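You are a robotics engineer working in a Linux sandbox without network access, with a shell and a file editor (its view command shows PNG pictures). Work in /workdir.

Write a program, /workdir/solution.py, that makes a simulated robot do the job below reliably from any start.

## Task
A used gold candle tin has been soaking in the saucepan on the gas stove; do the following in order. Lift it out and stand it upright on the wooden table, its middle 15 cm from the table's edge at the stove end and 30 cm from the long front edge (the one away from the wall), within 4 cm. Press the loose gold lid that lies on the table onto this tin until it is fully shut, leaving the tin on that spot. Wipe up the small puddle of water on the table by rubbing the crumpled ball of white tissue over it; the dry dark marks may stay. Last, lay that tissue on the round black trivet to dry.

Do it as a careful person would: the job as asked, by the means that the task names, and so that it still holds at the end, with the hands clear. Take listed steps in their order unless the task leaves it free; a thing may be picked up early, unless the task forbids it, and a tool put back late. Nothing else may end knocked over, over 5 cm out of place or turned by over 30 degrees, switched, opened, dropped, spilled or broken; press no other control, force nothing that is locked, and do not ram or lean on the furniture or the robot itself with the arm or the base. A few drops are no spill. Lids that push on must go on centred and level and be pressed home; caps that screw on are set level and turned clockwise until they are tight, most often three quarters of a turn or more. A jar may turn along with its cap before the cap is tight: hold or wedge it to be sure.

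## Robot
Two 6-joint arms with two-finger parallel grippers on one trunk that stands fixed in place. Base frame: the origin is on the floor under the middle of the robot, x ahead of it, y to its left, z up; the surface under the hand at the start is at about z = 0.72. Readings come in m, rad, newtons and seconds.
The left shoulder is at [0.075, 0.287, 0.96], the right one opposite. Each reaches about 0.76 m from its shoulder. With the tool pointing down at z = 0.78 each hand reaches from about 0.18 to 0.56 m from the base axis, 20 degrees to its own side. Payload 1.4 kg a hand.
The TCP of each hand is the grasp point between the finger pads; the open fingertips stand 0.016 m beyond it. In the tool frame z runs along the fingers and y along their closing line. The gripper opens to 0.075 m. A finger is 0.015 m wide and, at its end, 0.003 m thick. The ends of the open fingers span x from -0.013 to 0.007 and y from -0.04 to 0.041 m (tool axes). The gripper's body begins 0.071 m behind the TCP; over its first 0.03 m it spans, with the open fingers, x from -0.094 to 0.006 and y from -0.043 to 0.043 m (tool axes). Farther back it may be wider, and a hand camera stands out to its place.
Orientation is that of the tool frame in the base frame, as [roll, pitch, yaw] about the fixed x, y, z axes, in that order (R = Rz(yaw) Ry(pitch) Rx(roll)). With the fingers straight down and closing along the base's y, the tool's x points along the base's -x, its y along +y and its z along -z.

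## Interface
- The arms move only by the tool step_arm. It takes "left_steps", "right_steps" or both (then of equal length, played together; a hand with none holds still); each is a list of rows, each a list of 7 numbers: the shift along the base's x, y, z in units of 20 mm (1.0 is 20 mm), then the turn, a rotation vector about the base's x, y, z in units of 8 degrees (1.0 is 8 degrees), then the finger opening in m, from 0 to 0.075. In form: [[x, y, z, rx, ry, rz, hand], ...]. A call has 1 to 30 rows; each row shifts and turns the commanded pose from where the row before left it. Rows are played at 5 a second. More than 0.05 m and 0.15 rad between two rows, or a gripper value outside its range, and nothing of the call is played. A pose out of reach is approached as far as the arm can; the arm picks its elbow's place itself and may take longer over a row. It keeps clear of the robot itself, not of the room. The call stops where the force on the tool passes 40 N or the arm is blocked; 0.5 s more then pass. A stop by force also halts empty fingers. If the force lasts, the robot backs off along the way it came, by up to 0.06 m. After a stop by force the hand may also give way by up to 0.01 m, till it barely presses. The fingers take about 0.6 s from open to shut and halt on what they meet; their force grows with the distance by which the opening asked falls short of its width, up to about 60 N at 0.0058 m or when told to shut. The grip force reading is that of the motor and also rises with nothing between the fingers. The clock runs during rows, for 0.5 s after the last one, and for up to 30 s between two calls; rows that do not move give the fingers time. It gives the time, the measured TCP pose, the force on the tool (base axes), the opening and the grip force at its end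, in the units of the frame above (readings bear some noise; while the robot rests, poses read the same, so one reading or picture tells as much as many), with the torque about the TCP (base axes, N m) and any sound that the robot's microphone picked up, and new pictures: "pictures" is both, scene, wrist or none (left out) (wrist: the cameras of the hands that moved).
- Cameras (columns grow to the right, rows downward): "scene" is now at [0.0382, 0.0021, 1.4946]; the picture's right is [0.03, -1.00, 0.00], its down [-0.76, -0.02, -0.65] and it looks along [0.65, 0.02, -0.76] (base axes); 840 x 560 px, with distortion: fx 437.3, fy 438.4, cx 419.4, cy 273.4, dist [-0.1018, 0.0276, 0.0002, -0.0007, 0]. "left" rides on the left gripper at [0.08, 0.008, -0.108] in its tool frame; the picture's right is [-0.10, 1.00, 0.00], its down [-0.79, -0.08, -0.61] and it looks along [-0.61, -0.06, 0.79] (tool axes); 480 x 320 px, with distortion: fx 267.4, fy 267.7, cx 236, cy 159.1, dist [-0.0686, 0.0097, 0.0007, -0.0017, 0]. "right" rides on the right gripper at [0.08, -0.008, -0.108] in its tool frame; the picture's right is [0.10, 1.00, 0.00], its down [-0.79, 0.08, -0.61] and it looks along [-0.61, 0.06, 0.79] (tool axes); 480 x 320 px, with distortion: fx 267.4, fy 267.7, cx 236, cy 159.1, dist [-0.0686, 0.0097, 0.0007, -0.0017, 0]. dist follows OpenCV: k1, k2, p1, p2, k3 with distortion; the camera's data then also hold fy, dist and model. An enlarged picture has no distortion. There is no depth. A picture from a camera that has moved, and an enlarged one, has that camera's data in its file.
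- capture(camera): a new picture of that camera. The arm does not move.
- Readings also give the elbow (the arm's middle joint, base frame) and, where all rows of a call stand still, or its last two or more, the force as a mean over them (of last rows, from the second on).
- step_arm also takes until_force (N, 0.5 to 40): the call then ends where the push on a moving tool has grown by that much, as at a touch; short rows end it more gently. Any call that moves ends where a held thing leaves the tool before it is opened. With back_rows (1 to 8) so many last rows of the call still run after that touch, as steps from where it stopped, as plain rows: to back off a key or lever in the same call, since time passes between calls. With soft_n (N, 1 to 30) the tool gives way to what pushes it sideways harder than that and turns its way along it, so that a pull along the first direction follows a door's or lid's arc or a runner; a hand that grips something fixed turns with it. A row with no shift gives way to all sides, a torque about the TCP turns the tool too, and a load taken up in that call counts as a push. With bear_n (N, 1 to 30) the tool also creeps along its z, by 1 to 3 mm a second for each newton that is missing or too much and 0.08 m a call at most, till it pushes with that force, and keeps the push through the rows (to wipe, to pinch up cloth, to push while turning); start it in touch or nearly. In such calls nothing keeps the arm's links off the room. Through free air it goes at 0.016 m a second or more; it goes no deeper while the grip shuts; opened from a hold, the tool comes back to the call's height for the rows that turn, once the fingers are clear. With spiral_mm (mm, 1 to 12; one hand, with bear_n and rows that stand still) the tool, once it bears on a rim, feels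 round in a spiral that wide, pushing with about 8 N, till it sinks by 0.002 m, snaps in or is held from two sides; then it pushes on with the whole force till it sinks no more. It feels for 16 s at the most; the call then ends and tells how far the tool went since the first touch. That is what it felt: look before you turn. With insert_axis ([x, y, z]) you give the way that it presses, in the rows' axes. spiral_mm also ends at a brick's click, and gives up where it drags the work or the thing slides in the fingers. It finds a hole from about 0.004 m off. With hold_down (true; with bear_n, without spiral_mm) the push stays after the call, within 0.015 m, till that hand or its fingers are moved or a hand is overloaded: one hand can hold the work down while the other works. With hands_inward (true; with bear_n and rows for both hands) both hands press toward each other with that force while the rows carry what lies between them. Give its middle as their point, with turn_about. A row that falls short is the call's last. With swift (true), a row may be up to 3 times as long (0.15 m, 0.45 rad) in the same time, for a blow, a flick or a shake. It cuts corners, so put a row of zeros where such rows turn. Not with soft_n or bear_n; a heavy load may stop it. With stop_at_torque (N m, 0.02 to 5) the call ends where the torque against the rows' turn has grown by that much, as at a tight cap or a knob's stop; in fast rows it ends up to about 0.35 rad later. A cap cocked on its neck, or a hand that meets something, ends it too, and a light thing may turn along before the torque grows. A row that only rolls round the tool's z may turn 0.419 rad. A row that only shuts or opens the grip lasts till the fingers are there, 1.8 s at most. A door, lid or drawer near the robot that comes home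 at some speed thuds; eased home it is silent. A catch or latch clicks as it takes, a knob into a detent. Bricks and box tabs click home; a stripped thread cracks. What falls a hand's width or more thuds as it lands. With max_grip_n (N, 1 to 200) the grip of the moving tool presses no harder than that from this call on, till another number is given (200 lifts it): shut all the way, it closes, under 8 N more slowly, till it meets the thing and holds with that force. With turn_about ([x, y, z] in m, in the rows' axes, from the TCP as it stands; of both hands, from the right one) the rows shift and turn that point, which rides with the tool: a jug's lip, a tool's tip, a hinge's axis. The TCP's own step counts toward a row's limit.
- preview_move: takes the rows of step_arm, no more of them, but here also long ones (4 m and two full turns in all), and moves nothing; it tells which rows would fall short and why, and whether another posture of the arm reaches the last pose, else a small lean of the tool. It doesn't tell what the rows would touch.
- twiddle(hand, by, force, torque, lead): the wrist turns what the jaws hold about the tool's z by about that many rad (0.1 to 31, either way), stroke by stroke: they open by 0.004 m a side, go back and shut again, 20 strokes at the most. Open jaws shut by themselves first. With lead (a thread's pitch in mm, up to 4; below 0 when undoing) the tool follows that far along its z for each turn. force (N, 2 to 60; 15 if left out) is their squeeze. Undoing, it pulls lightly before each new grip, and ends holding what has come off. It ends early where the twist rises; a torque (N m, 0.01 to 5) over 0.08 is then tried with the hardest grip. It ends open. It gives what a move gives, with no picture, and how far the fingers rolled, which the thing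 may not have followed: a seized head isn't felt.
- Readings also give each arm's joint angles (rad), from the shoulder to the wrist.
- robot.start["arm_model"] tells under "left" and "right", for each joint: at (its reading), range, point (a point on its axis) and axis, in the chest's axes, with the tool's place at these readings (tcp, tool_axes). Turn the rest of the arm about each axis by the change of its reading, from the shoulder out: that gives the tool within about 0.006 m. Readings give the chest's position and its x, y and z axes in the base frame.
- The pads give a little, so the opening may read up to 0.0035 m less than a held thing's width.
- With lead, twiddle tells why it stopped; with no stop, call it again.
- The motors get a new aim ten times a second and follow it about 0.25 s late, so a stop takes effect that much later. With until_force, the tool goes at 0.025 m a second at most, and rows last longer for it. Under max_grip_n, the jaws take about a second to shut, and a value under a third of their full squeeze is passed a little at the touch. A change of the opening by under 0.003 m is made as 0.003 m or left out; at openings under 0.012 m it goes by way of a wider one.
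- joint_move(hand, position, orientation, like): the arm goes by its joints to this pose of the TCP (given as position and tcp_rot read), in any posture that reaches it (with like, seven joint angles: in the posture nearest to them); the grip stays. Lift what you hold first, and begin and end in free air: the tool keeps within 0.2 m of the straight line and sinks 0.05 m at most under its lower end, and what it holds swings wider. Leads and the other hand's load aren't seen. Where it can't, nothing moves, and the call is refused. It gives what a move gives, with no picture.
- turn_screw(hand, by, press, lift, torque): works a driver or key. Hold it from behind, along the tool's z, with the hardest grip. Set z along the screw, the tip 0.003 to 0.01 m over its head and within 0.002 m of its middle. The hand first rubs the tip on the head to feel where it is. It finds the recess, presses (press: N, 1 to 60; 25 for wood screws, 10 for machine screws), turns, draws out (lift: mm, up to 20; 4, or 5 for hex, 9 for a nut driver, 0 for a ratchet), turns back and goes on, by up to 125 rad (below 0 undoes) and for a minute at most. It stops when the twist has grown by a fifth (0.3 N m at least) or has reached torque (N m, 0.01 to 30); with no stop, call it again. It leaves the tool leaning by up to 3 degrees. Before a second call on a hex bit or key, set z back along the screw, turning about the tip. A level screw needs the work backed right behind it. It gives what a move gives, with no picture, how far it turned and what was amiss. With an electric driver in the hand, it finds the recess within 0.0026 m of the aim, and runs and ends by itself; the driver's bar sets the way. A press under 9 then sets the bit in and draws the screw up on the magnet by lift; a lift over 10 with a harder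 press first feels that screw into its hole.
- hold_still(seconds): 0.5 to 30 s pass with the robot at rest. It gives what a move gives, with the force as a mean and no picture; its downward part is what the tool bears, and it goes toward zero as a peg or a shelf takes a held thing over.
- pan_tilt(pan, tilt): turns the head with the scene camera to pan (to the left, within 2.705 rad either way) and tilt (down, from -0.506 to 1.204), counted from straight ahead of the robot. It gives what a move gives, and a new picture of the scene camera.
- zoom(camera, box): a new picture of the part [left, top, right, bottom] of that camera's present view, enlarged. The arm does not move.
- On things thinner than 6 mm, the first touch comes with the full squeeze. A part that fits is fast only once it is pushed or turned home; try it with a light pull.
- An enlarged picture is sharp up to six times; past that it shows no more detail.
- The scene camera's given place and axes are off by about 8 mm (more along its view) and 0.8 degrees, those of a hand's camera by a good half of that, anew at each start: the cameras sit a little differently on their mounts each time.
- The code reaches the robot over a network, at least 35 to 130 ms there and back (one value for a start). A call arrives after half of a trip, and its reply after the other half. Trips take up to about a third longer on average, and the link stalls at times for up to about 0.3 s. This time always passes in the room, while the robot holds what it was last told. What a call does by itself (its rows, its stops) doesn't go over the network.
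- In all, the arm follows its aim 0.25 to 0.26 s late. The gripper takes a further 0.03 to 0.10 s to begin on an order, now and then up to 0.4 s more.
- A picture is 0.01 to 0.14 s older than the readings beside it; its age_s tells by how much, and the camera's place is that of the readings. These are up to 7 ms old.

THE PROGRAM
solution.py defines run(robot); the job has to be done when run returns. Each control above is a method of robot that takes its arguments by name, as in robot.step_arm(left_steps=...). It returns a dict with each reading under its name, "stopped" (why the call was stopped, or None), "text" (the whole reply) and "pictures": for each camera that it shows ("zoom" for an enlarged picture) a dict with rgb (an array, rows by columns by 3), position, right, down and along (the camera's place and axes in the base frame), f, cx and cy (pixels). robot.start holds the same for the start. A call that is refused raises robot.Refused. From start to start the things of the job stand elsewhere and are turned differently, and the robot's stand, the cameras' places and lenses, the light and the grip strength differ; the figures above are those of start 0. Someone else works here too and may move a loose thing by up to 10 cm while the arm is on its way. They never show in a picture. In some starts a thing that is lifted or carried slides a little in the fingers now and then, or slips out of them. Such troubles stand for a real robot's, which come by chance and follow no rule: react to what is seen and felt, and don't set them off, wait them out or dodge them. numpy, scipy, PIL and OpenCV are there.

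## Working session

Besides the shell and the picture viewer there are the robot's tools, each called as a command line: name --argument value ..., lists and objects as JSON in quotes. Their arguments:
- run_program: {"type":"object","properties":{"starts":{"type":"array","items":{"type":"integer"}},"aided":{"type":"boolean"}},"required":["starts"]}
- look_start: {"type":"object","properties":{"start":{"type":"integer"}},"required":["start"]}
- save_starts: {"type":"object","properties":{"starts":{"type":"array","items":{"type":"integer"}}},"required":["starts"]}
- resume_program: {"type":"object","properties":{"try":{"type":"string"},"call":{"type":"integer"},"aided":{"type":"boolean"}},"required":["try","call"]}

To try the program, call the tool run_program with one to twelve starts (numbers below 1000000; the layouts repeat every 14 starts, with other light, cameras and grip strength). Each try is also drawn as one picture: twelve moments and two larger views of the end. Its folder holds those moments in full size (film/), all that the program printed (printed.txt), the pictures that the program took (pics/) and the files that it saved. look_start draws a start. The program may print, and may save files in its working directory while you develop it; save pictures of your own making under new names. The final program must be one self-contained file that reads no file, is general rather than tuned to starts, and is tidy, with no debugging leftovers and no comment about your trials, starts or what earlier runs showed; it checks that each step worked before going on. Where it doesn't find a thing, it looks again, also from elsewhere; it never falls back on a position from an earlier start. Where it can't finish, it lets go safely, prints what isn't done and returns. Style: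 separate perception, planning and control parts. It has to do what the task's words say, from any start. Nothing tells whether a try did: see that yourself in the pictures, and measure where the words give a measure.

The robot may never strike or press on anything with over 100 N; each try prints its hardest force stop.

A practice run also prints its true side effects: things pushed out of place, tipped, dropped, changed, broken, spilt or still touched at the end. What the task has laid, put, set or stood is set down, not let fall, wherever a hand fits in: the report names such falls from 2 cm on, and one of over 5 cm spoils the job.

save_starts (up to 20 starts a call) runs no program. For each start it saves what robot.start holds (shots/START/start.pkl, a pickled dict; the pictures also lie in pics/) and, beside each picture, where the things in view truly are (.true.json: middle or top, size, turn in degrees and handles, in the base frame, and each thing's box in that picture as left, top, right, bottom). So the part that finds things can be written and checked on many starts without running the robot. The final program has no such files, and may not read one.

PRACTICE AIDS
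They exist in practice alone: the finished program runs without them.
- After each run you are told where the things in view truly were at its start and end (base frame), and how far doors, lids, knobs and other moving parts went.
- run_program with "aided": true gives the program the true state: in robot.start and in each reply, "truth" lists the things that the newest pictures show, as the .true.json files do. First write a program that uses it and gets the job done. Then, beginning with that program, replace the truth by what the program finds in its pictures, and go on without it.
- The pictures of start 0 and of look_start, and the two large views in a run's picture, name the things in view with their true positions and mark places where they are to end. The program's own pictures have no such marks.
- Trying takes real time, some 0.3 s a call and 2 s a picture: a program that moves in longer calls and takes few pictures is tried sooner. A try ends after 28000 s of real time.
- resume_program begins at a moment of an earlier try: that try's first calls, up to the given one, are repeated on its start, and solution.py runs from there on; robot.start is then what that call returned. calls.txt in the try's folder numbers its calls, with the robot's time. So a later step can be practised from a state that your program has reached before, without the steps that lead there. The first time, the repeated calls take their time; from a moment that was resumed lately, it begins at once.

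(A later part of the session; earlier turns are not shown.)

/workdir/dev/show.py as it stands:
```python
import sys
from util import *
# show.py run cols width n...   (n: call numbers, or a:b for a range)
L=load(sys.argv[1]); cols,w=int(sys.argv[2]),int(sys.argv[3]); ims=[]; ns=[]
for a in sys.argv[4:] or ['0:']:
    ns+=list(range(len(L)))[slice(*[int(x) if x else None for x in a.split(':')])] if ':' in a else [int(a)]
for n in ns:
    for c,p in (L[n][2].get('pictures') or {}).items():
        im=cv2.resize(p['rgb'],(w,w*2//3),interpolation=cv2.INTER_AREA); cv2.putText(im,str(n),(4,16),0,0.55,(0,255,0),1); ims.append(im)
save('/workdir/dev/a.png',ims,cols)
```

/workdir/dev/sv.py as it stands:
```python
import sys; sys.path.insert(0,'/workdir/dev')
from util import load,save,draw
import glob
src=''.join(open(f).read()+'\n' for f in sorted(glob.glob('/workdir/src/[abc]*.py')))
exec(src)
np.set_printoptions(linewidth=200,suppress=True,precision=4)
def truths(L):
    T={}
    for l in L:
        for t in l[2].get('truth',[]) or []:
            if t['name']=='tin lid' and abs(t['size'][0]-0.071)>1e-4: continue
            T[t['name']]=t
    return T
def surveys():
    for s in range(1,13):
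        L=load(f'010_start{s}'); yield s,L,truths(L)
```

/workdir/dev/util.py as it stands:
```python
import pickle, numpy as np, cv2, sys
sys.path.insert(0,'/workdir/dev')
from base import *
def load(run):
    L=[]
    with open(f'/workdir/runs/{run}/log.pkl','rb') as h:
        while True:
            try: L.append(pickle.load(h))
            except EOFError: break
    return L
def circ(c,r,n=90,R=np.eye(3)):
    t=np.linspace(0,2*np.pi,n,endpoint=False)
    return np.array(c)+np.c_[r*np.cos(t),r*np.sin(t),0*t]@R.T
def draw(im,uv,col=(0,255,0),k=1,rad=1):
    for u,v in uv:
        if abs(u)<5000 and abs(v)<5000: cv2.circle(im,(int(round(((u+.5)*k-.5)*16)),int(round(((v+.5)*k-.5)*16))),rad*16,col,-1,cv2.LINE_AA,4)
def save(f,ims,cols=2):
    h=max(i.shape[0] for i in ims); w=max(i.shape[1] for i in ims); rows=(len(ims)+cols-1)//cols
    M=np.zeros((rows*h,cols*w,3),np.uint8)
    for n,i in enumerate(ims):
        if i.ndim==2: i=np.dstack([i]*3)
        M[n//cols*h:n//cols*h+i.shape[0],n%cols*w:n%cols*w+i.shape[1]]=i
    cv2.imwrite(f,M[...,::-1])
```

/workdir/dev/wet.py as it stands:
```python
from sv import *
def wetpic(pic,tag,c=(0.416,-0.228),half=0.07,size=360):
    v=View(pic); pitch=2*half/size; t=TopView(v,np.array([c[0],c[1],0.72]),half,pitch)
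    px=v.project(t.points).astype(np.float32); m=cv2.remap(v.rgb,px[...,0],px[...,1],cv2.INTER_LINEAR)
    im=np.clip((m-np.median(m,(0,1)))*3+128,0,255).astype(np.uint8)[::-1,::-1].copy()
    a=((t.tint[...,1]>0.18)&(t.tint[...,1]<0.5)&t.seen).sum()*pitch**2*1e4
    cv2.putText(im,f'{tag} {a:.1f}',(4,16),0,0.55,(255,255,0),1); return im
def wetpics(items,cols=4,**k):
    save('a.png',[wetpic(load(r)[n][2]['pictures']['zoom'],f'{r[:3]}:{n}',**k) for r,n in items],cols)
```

```bash
cd /workdir && ls -la runs/0[01]*start0/log.pkl runs/02[012]*/; cat dev/e11.py; cat runs/022_start0/printed.txt | head -60; cat dev/wbase.py; cd dev; python3 show.py 022_start0 5 380
```

```text
-rw-r--r-- 1 agent agent 23536380 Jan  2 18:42 runs/002_start0/log.pkl
-rw-r--r-- 1 agent agent  9452468 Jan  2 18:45 runs/003_start0/log.pkl
-rw-r--r-- 1 agent agent 27606932 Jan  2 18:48 runs/004_start0/log.pkl
-rw-r--r-- 1 agent agent 20766352 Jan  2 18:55 runs/005_start0/log.pkl
-rw-r--r-- 1 agent agent  2504394 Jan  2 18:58 runs/006_start0/log.pkl
-rw-r--r-- 1 agent agent  9369302 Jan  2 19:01 runs/007_start0/log.pkl
-rw-r--r-- 1 agent agent  7030043 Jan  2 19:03 runs/008_start0/log.pkl
-rw-r--r-- 1 agent agent 18796854 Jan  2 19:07 runs/009_start0/log.pkl
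-rw-r--r-- 1 agent agent 26574438 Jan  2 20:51 runs/011_start0/log.pkl
-rw-r--r-- 1 agent agent 11423197 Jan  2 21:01 runs/012_start0/log.pkl
-rw-r--r-- 1 agent agent 11789261 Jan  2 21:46 runs/013_start0/log.pkl
-rw-r--r-- 1 agent agent  9802195 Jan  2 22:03 runs/014_start0/log.pkl
-rw-r--r-- 1 agent agent 17202662 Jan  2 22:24 runs/015_start0/log.pkl
-rw-r--r-- 1 agent agent 17270383 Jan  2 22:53 runs/016_start0/log.pkl
-rw-r--r-- 1 agent agent 17049622 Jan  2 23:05 runs/017_start0/log.pkl
-rw-r--r-- 1 agent agent 15337008 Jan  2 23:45 runs/018_start0/log.pkl
-rw-r--r-- 1 agent agent  2816398 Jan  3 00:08 runs/019_start0/log.pkl

runs/020_start0/:
total 4132
drwxr-xr-x  2 agent agent    4096 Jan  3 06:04 .
drwxr-xr-x 44 agent agent    4096 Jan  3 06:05 ..
-rw-r--r--  1 agent agent     333 Jan  1  1970 calls.txt
-rw-r--r--  1 agent agent 1362311 Jan  1  1970 film.png
-rw-r--r--  1 agent agent 2806335 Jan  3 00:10 log.pkl
-rw-r--r--  1 agent agent     138 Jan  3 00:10 printed.txt
-rw-r--r--  1 agent agent   40172 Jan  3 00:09 solution.py

runs/021_start0/:
total 14708
drwxr-xr-x  2 agent agent     4096 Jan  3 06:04 .
drwxr-xr-x 44 agent agent     4096 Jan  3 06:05 ..
-rw-r--r--  1 agent agent     3955 Jan  1  1970 calls.txt
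-rw-r--r--  1 agent agent  1436824 Jan  1  1970 film.png
-rw-r--r--  1 agent agent 13562698 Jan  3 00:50 log.pkl
-rw-r--r--  1 agent agent      617 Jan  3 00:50 printed.txt
-rw-r--r--  1 agent agent    40660 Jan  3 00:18 solution.py

runs/022_start0/:
total 13616
drwxr-xr-x  2 agent agent     4096 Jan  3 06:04 .
drwxr-xr-x 44 agent agent     4096 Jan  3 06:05 ..
-rw-r--r--  1 agent agent     6429 Jan  1  1970 calls.txt
-rw-r--r--  1 agent agent  1555465 Jan  1  1970 film.png
-rw-r--r--  1 agent agent 12324165 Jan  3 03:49 log.pkl
-rw-r--r--  1 agent agent      721 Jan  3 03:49 printed.txt
-rw-r--r--  1 agent agent    40363 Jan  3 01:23 solution.py
def setup(robot):
    global b,link,A,v,W,r,yw,H,S
    b=_Log(robot); now=robot.start
    old=_pk.load(open('/workdir/runs/011_start0/log.pkl','rb'))[2]
    b.start=old; link=Link(b); A=Arm(link,'right'); link.readings=now; A.aim=A.pose(); r=np.radians; A.opening=0.0
    v=View(link.call('capture',camera='scene')['pictures']['scene'])
    W=np.array([0.416,-0.228,0.72]); yw=A.kinematics.bearing(W); H=heading(yw); S=heading(yw+np.pi/2)
def tr(tag):
    t=b.truth['crumpled tissue']; print(b.n,tag,'tcp',A.pose()[0],'gap',A.gap(),'F',A.read('ft_force'),t['centre'],t['top_z'],t['lies_open'])
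def shot(P,tag,hand=True):
    link.call('zoom',camera='scene',box=v.box_around(Ring(P,UP,0.07).points(8)))
    if hand: link.call('capture',camera='right')
    tr(tag)
def run(robot):
    setup(robot); R=tool_axes(yw,r(15))
    for k in range(3):
        for i in range(3): link.call('hold_still',seconds=30)
        shot(W,'waited',False)
    for k in range(3):
        pts=wiping_strokes(Ring(W,UP,0.04).points(8),yw+(np.pi/2 if k==1 else 0),0.02)[::-1]
        A.go(at_height(pts[0],0.79),R); A.go(at_height(pts[0],0.75),R,0.04); A.touch_down(0.03); z=A.pose()[0][2]
        for p in pts[1:]: A.move(at_height(p,z+0.001),R,0.12)
        A.shift(UP*0.07,0.04); A.go(np.array([0.52,-0.42,0.82]),R); shot(W,'wiped',False)
    link.call('hold_still',seconds=30); link.call('hold_still',seconds=30); shot(W,'waited',False)
5 waited tcp [ 0.5193 -0.418   0.8226] gap 0.003 F [-5.8  2.8 -0.9] [0.515, -0.416, 0.816] 0.831 0.08
9 waited tcp [ 0.5194 -0.418   0.8227] gap 0.003 F [-6.7  1.7  0.2] [0.515, -0.416, 0.816] 0.831 0.08
13 waited tcp [ 0.5194 -0.4181  0.8227] gap 0.003 F [-6.   2.3 -0.3] [0.515, -0.416, 0.816] 0.831 0.08
46 wiped tcp [ 0.5212 -0.4179  0.822 ] gap 0.003 F [-10.4   3.2   0.6] [0.517, -0.416, 0.816] 0.83 0.08
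80 wiped tcp [ 0.5209 -0.4206  0.82  ] gap 0.003 F [-10.4   3.3  -0.6] [0.517, -0.418, 0.813] 0.828 0.08
115 wiped tcp [ 0.519  -0.4181  0.8214] gap 0.003 F [-7.7  2.4 -0.8] [0.515, -0.416, 0.815] 0.83 0.08
118 waited tcp [ 0.519  -0.4181  0.8215] gap 0.003 F [-5.2  2.1  0.2] [0.515, -0.416, 0.815] 0.83 0.08
def setup(robot):
    global b,link,A,v,W,r,yw,H,S
    b=_Log(robot); now=robot.start
    old=_pk.load(open('/workdir/runs/011_start0/log.pkl','rb'))[2]
    b.start=old; link=Link(b); A=Arm(link,'right'); link.readings=now; A.aim=A.pose(); r=np.radians; A.opening=0.0
    v=View(link.call('capture',camera='scene')['pictures']['scene'])
    W=np.array([0.416,-0.228,0.72]); yw=A.kinematics.bearing(W); H=heading(yw); S=heading(yw+np.pi/2)
def tr(tag):
    t=b.truth['crumpled tissue']; print(b.n,tag,'tcp',A.pose()[0],'gap',A.gap(),'F',A.read('ft_force'),t['centre'],t['top_z'],t['lies_open'])
def shot(P,tag,hand=True):
    link.call('zoom',camera='scene',box=v.box_around(Ring(P,UP,0.07).points(8)))
    if hand: link.call('capture',camera='right')
    tr(tag)
```

View /workdir/dev/a.png

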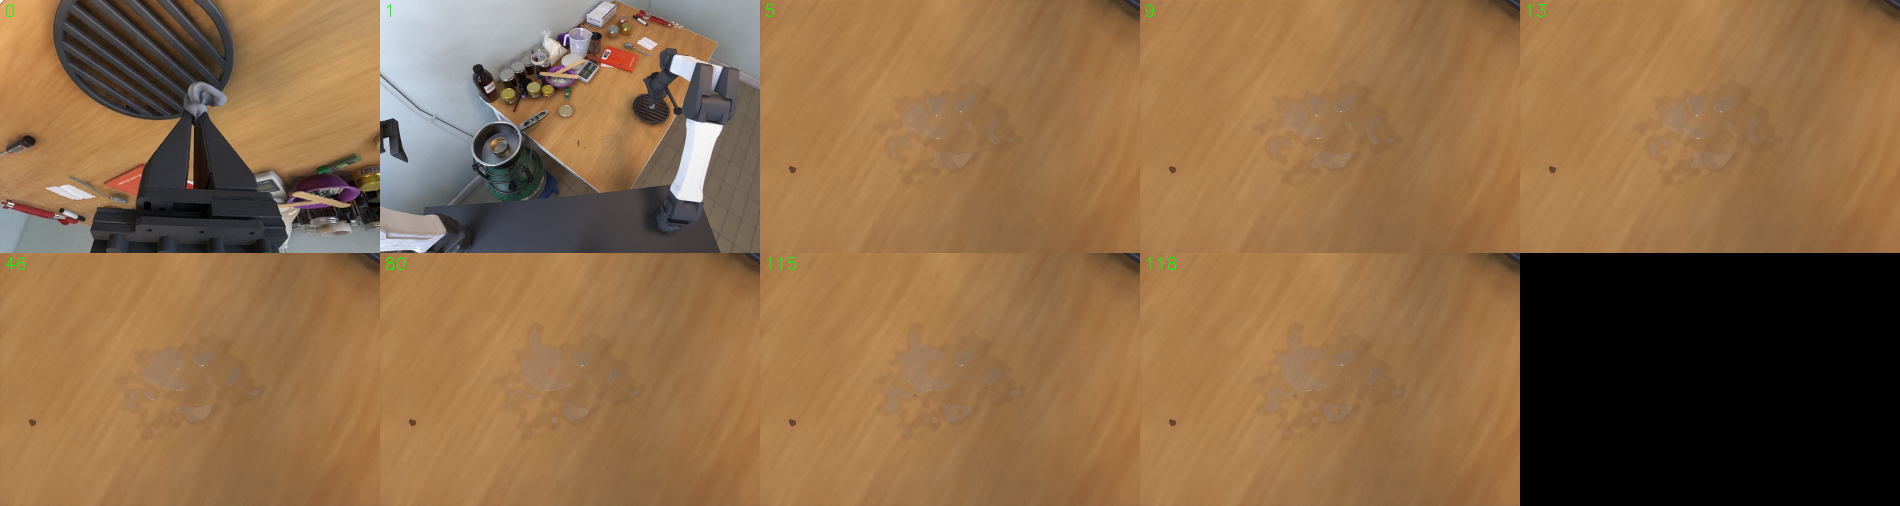

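```bash
cd /workdir && for r in 011 012 013 014 015 016; do echo "=== $r"; head -3 runs/${r}_start0/calls.txt; awk '/^np.set_printoptions/{f=1;next} f' runs/${r}_start0/solution.py | awk '/^def run/{f=1} f' | cut -c1-260; done
```

```text
=== 011
1 4.0 s step_arm
2 7.9 s step_arm
3 9.1 s pan_tilt
def run(robot):
    b=_Log(robot); link=Link(b); L,A=Arm(link,'left'),Arm(link,'right'); r=np.radians
    L.go(np.array([0.26,0.48,0.99]),tool_axes(r(20),r(10)),0.2,False)
    A.go(np.array([0.24,-0.52,0.99]),tool_axes(r(-30),r(10)),0.2,False)
    v=View(link.call('pan_tilt',pan=-0.1,tilt=1.0)['pictures']['scene'])
    pan=find_pan(v); top=whole_top(v,TABLE_Z); tb=find_table(top,pan); tv=find_trivet(v,tb); ti=find_tissue(whole_top(v,0.73),tb.spot); w=find_water(top,tb,0.0002)[0]
    def tr(tag):
        t=b.truth['crumpled tissue']; print(b.n,tag,'tcp',A.pose()[0],'gap',A.gap(),'F',A.read('ft_force'),{k:t[k] for k in t if k not in('name','box','corners')})
    def shot(P,tag):
        link.call('zoom',camera='scene',box=v.box_around(Ring(P,UP,0.06).points(8))); link.call('capture',camera='right'); tr(tag)
    c=tb.spot+[0.0,-0.12,0.1]
    A.go(c+UP*0.08,tool_axes(r(0),r(15)),0.2,False); A.go(c,tool_axes(r(0),r(15))); print(A.calibrate_camera())
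    cl=find_clutter(top,tb); cl=cl[(np.linalg.norm((cl-ti.centre)[:,:2],axis=1)>0.06)&(np.linalg.norm((cl-tv.centre)[:,:2],axis=1)>0.11)]
    ob=Obstacles([cl+UP*0.015,pan_tops(pan),disc(tv.centre,0.09),disc(tb.spot+UP*0.056,0.036)])
    P=at_height(ti.centre,0.737)
    tilt,(yaw,)=plan_postures(A.kinematics,ob,[(P,0.10)]); print(np.degrees([tilt,yaw,A.kinematics.bearing(P)]))
    R=tool_axes(yaw,tilt); H=heading(yaw); S=[]
    A.go(P+UP*0.13-0.04*H,R,0.15,False)
    for h in (0.10,0.07,0.04):
        A.go(P+UP*h-0.01*H,R); hv=A.look(); p=find_tissue(TopView(hv,at_height(P,0.73),0.13,0.001),P)
        S.append((hv.position,line_of_sight(hv,p))); print(h,p.centre,round(p.area*1e4),p.alone,triangulate(S,0.73))
    P=triangulate(S,0.73); tr('hover')
    A.go(P+UP*0.025-0.008*H,R,0.05); A.touch_down(0.04); shot(P,'touched')
    A.fingers(0.0,max_grip_n=20); shot(P,'pinched')
    z0=A.pose()[0][2]
    A.shift(UP*0.04); shot(P,'lifted')
    W=w.centre; yw=A.kinematics.bearing(W); R=tool_axes(yw,tilt)
    A.go(at_height(W,z0+0.04),R,0.12)
    pts=wiping_strokes(w.points,yw,0.01)
    A.go(at_height(pts[0],z0+0.02),R); A.touch_down(0.04); z=A.pose()[0][2]; shot(W,'on table')
    for p in pts[1:]:
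        A.move(at_height(p,z-0.01),R,0.08,free=False); print(A.pose()[0]-at_height(p,z),A.read('ft_force'))
    shot(W,'wiped'); A.relax(); A.shift(UP*0.04)
    T=tv.centre; R=tool_axes(A.kinematics.bearing(T),tilt)
    A.go(at_height(T,z+0.06),R); shot(W,'aside')
    A.go(at_height(T,z+0.026),R,0.05); shot(T,'over trivet')
    A.fingers(0.06); shot(T,'opened'); A.shift(UP*0.06); shot(T,'left')
    A.go(np.array([0.24,-0.52,0.99]),tool_axes(r(-30),r(10)),0.2,False); shot(T,'end'); shot(W,'end')
=== 012
1 4.0 s step_arm
2 7.9 s step_arm
3 9.1 s pan_tilt
def run(robot):
    b=_Log(robot); now=robot.start
    old=_pk.load(open('/workdir/runs/011_start0/log.pkl','rb'))[2]
    b.start=old; link=Link(b); A=Arm(link,'right'); link.readings=now; A.aim=A.pose(); r=np.radians
    v=View(link.call('capture',camera='scene')['pictures']['scene'])
    def tr(tag):
        t=b.truth['crumpled tissue']; print(b.n,tag,'tcp',A.pose()[0],'gap',A.gap(),'F',A.read('ft_force'),t['centre'],t['top_z'],t['lies_open'])
    def shot(P,tag):
        link.call('zoom',camera='scene',box=v.box_around(Ring(P,UP,0.06).points(8))); link.call('capture',camera='right'); tr(tag)
    P=np.array([0.658,-0.157,0.73]); yaw=r(13.5); tilt=r(40); R=tool_axes(yaw,tilt); H=heading(yaw)
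    A.go(P+UP*0.025-0.005*H,R,0.05); A.touch_down(0.04); shot(P,'touched')
    A.fingers(0.0,max_grip_n=20); shot(P,'pinched')
    z0=A.pose()[0][2]
    A.shift(UP*0.04); shot(P,'lifted')
    W=np.array([0.416,-0.228,0.72]); yw=A.kinematics.bearing(W); R=tool_axes(yw,tilt); H=heading(yw); S=heading(yw+np.pi/2)
    A.go(at_height(W,z0+0.04),R,0.12)
    A.go(at_height(W-0.05*S,z0+0.015),R); A.touch_down(0.04); z=A.pose()[0][2]; shot(W,'on table')
    for k in range(4):
        A.move(at_height(W+0.05*S*(-1)**k,z+0.004),R,0.06); tr('stroke')
    A.shift(UP*0.04); A.shift(-0.12*S+0.1*H); shot(W,'aside')
=== 013
1 4.0 s step_arm
2 7.9 s step_arm
3 9.1 s pan_tilt
def run(robot):
    b=_Log(robot); now=robot.start
    old=_pk.load(open('/workdir/runs/011_start0/log.pkl','rb'))[2]
    b.start=old; link=Link(b); A=Arm(link,'right'); link.readings=now; A.aim=A.pose(); r=np.radians; A.opening=0.0
    v=View(link.call('capture',camera='scene')['pictures']['scene'])
    W=np.array([0.416,-0.228,0.72])
    def tr(tag):
        t=b.truth['crumpled tissue']; print(b.n,tag,'tcp',A.pose()[0],'gap',A.gap(),'F',A.read('ft_force'),t['centre'],t['top_z'],t['lies_open'])
    def shot(P,tag):
        link.call('zoom',camera='scene',box=v.box_around(Ring(P,UP,0.09).points(8))); link.call('capture',camera='right'); tr(tag)
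    tilt,lift,off=r(TILT),LIFT,OFF
    yw=A.kinematics.bearing(W); R=tool_axes(yw,tilt); H=heading(yw); S=heading(yw+np.pi/2); C=W-off*H
    A.go(at_height(C,0.78),R,0.12)
    for k in range(4):
        pts=wiping_strokes(Ring(C,UP,0.025).points(8),yw,0.012)[::-1]
        A.go(at_height(pts[0],0.752),R); A.touch_down(0.04); z=A.pose()[0][2]
        if k==0: shot(W,'on table')
        A.move(A.pose()[0]+UP*lift,R,0.03); zs=[]
        for p in pts[1:]:
            A.move(at_height(p,z+lift),R,0.06); zs.append(A.pose()[0][2]-z)
        print((np.array(zs)*1e3).round())
        A.shift(UP*0.04); A.go(at_height(W-0.14*S+0.1*H,0.79),R); shot(W,'aside')
=== 014
1 4.0 s step_arm
2 7.9 s step_arm
3 9.1 s pan_tilt
def run(robot):
    b=_Log(robot); now=robot.start
    old=_pk.load(open('/workdir/runs/011_start0/log.pkl','rb'))[2]
    b.start=old; link=Link(b); A=Arm(link,'right'); link.readings=now; A.aim=A.pose(); r=np.radians; A.opening=0.0
    v=View(link.call('capture',camera='scene')['pictures']['scene'])
    W=np.array([0.416,-0.228,0.72])
    def tr(tag):
        t=b.truth['crumpled tissue']; print(b.n,tag,'tcp',A.pose()[0],'gap',A.gap(),'F',A.read('ft_force'),t['centre'],t['top_z'],t['lies_open'])
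    def shot(P,tag):
        link.call('zoom',camera='scene',box=v.box_around(Ring(P,UP,0.09).points(8))); link.call('capture',camera='right'); tr(tag)
    tilt,lift,off=r(TILT),LIFT,OFF
    yw=A.kinematics.bearing(W); R=tool_axes(yw,tilt); H=heading(yw); S=heading(yw+np.pi/2); C=W-off*H
    A.go(at_height(C,0.78),R,0.12)
    for k in range(3):
        pts=wiping_strokes(Ring(C,UP,0.025).points(8),yw,0.012)[::-1]
        A.go(at_height(pts[0],0.752),R); A.touch_down(0.04); z=A.pose()[0][2]
        if k==0: shot(W,'on table')
        A.move(A.pose()[0]+UP*lift,R,0.03); zs=[]
        for p in pts[1:]:
            A.move(at_height(p,z+lift),R,0.06); zs.append(A.pose()[0][2]-z)
        print((np.array(zs)*1e3).round())
        A.shift(UP*0.04); A.go(at_height(W-0.14*S+0.1*H,0.79),R); shot(W,'aside')
=== 015
1 4.0 s step_arm
2 7.9 s step_arm
3 9.1 s pan_tilt
def run(robot):
    setup(robot); R=tool_axes(yw,r(42)); C=W+0.034*H
    A.go(at_height(C,0.79),R,0.12)
    def aside(t):
        A.shift(UP*0.06); A.go(at_height(W-0.12*S+0.06*H,0.81),R); shot(W,t)
    for wait in (0.5,15):
        A.go(at_height(C+0.03*H,0.79),R); A.go(at_height(C,0.737),R,0.05); shot(W,'down',False); link.call('hold_still',seconds=wait); aside('blot')
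    for k in range(2):
        A.go(at_height(C+0.03*H,0.79),R); A.go(at_height(C,0.737),R,0.05)
        for a in np.arange(0,4*np.pi,np.pi/2): A.move(at_height(C+0.012*heading(a),0.737),R,0.01)
        shot(W,'down',False); aside('slow')
    link.call('hold_still',seconds=30);link.call('hold_still',seconds=30);link.call('hold_still',seconds=30); shot(W,'waited')
=== 016
1 4.0 s step_arm
2 7.9 s step_arm
3 9.1 s pan_tilt
def run(robot):
    setup(robot); R=tool_axes(yw,r(8)); C=W
    def aside(t):
        A.relax(); A.shift(UP*0.07); A.go(at_height(W-0.12*S+0.06*H,0.82),R); shot(W,t)
    A.shift(UP*0.03)
    for f in (2,5):
        A.go(at_height(C+0.02*H,0.82),R); tr('above')
        A.go(at_height(C+0.03*H,0.775),R,0.05); tr('lower')
        A.go(at_height(C+0.005*H,0.75),R,0.05); shot(W,'down')
        A.touch_down(0.03); shot(W,'touch')
        pts=wiping_strokes(Ring(C,UP,0.025).points(8),yw,0.02)[::-1][::1]
        for p in pts:
            z=A.aim[0][2]; a=A.aim[0]; n=int(flat_distance(a,p)/0.01)+1
            s=A.play([(a+(at_height(p,z)-a)*(i+1)/n,R) for i in range(n)],bear_n=f)
            t=np.array(b.truth['crumpled tissue']['centre'])
            print(((A.pose()[0]-at_height(p,0.736))*1e3).round(),A.read('ft_force'),end='; ')
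            if s: break
        shot(W,'rubbed'); A.aim=A.pose(); aside('aside')
```

```bash
cd /workdir && for r in 017 018 019 020 021; do echo "=== $r"; head -2 runs/${r}_start0/calls.txt; awk '/^np.set_printoptions/{f=1;next} f' runs/${r}_start0/solution.py | awk '/^def run/{f=1} f' | cut -c1-260; done; cd dev; python3 -c "
from sv import *
L=load('011_start0'); print(truths(L[:2])['crumpled tissue'])
for r in '012 013 014 015 016 017 018 019 020 021'.split():
    L=load(r+'_start0'); print(r,[(n,round(l[2].get('time',0))) for n,l in enumerate(L) if l[0]=='zoom' and l[1]['camera']=='scene'], L[0][2]['time'], max(l[2].get('time',0) for l in L))
"
```

```text
=== 017
1 4.0 s step_arm
2 7.9 s step_arm
def run(robot):
    setup(robot); R=tool_axes(yw,r(42)); C=W+0.038*H
    A.go(at_height(C,0.79),R,0.12); A.go(at_height(C,0.76),R,0.05,within=0.002); A.go(at_height(C,0.736),R,0.03)
    for wait in (0,5,10,15,30,30,30):
        if wait: link.call('hold_still',seconds=wait)
        shot(W,'soak')
    A.shift(UP*0.075,0.05); A.go(at_height(W-0.12*S+0.06*H,0.81),R); shot(W,'aside')
=== 018
1 4.0 s step_arm
2 7.9 s step_arm
def run(robot):
    setup(robot); R=tool_axes(yw,r(30)); C=W
    A.fingers(0.0,max_grip_n=4); tr('light grip')
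    for k in range(4):
        A.go(at_height(C+0.01*H,0.825),R,0.1); tr('above')
        A.go(at_height(C+0.01*H,0.79),R,0.03); A.go(at_height(C+0.03*H,0.745),R,0.03); shot(W,'down',False)
        if k<2: link.call('hold_still',seconds=30)
        else:
            for a in np.arange(0,4*np.pi,np.pi/2): A.move(at_height(C+0.02*H+0.02*heading(a),0.742),R,0.006)
        A.shift(UP*0.085,0.04); A.go(at_height(W-0.12*S+0.06*H,0.83),R); shot(W,'aside')
=== 019
1 4.0 s step_arm
2 7.9 s step_arm
def run(robot):
    setup(robot)
    if A.gap()<0.01:
        T=np.array([0.556,-0.457,0.83]); R=tool_axes(A.kinematics.bearing(T),r(30)); A.go(T,R); A.go(T-UP*0.06,R,0.04); A.fingers(OPEN); A.shift(UP*0.06)
    A.opening=OPEN
    R=tool_axes(yw,r(50))
    A.go(at_height(W+0.045*H,0.80),R,0.12)
    for z in (0.75,0.741):
        A.go(at_height(W+0.045*H,z),R,0.03); hv=A.look(Ring(W,UP,0.032).points(12),0.1); print(A.pose()[0],hv.position,A.read('ft_force'))
=== 020
1 4.0 s step_arm
2 7.9 s step_arm
def run(robot):
    setup(robot)
    if A.gap()<0.01:
        T=np.array([0.556,-0.457,0.83]); R=tool_axes(A.kinematics.bearing(T),r(30)); A.go(T,R); A.go(T-UP*0.06,R,0.04); A.fingers(OPEN); A.shift(UP*0.06)
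    A.opening=OPEN
    R=tool_axes(yw,r(50))
    A.go(at_height(W+0.045*H,0.80),R,0.12)
    for z in (0.75,0.741):
        A.go(at_height(W+0.045*H,z),R,0.03); hv=A.look(Ring(W,UP,0.032).points(12),0.1); print(A.pose()[0],hv.position,A.read('ft_force'))
=== 021
1 4.0 s step_arm
2 7.9 s step_arm
def run(robot):
    setup(robot); R=tool_axes(r(0),r(15)); D=np.array([0.40,-0.36,0.72])
    def aside(P,t):
        A.shift(UP*0.07,0.04); A.go(np.array([0.52,-0.42,0.82]),R); shot(P,t)
    A.go(at_height(D,0.83),R); A.go(at_height(D,0.75),R,0.04); A.fingers(OPEN); aside(D,'laid')
    c=np.array(b.truth['crumpled tissue']['centre'])
    A.go(at_height(c,0.79),R); A.go(at_height(c,0.75),R,0.04); A.touch_down(0.03); A.fingers(0.0,max_grip_n=60); link.call('hold_still',seconds=5); shot(D,'squeezed')
    A.shift(UP*0.03,0.03); link.call('hold_still',seconds=10); shot(D,'hang'); aside(D,'after')
    A.fingers(0.0,max_grip_n=5)
    R=tool_axes(yw,r(15))
    for k in range(2):
        pts=wiping_strokes(Ring(W,UP,0.03).points(8),yw,0.015)[::-1]
        A.go(at_height(pts[0],0.79),R); A.go(at_height(pts[0],0.75),R,0.04); A.touch_down(0.03); z=A.pose()[0][2]
        for p in pts[1:]: A.move(at_height(p,z+0.001),R,0.03)
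        aside(W,'wiped')
{'name': 'crumpled tissue', 'centre': [0.658, -0.157, 0.729], 'corners': [[0.699, -0.158, 0.72], [0.646, -0.12, 0.727], [0.613, -0.15, 0.726], [0.665, -0.19, 0.724]], 'top_z': 0.74, 'own_corners': [[0.613, -0.15, 0.726], [0.663, -0.19, 0.72], [0.699, -0.158, 0.72], [0.656, -0.124, 0.721]], 'lies_open': 0.61}
012 [(8, 0), (11, 0), (14, 0), (24, 0), (32, 0)] 22.4 64.3
013 [(14, 0), (34, 0), (61, 0), (88, 0), (116, 0)] 37.6 206.1
014 [(14, 0), (34, 0), (62, 0), (89, 0)] 38.1 165.0
015 [(5, 0), (9, 0), (13, 0), (17, 0), (29, 0), (32, 0), (44, 0), (47, 0), (52, 0)] 38.1 226.4
016 [(6, 0), (14, 0), (36, 0), (41, 0), (46, 0), (53, 0), (75, 0), (80, 0)] 165.1 266.5
017 [(8, 0), (11, 0), (14, 0), (17, 0), (20, 0), (23, 0), (26, 0), (30, 0)] 38.1 177.4
018 [(6, 0), (10, 0), (15, 0), (19, 0), (24, 0), (35, 0), (40, 0), (51, 0)] 177.6 375.9
019 [] 376.0 391.6
020 [] 22.4 28.7
021 [(7, 0), (19, 0), (23, 0), (27, 0), (59, 0), (91, 0)] 376.0 564.4
```

```bash
cd /workdir/dev; python3 -c "
from wet import *
wetpics([('012_start0',32),('013_start0',34),('013_start0',61),('013_start0',88),('013_start0',116),('014_start0',34),('014_start0',62),('014_start0',89),('016_start0',41),('016_start0',80),('015_start0',9),('015_start0',17),('015_start0',32),('015_start0',47),('017_start0',30),('018_start0',10),('018_start0',19),('018_start0',35),('018_start0',51),('021_start0',91)],5)
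"; cp a.png b.png; python3 show.py 020_start0 2 800
```

```text
(no output)
```

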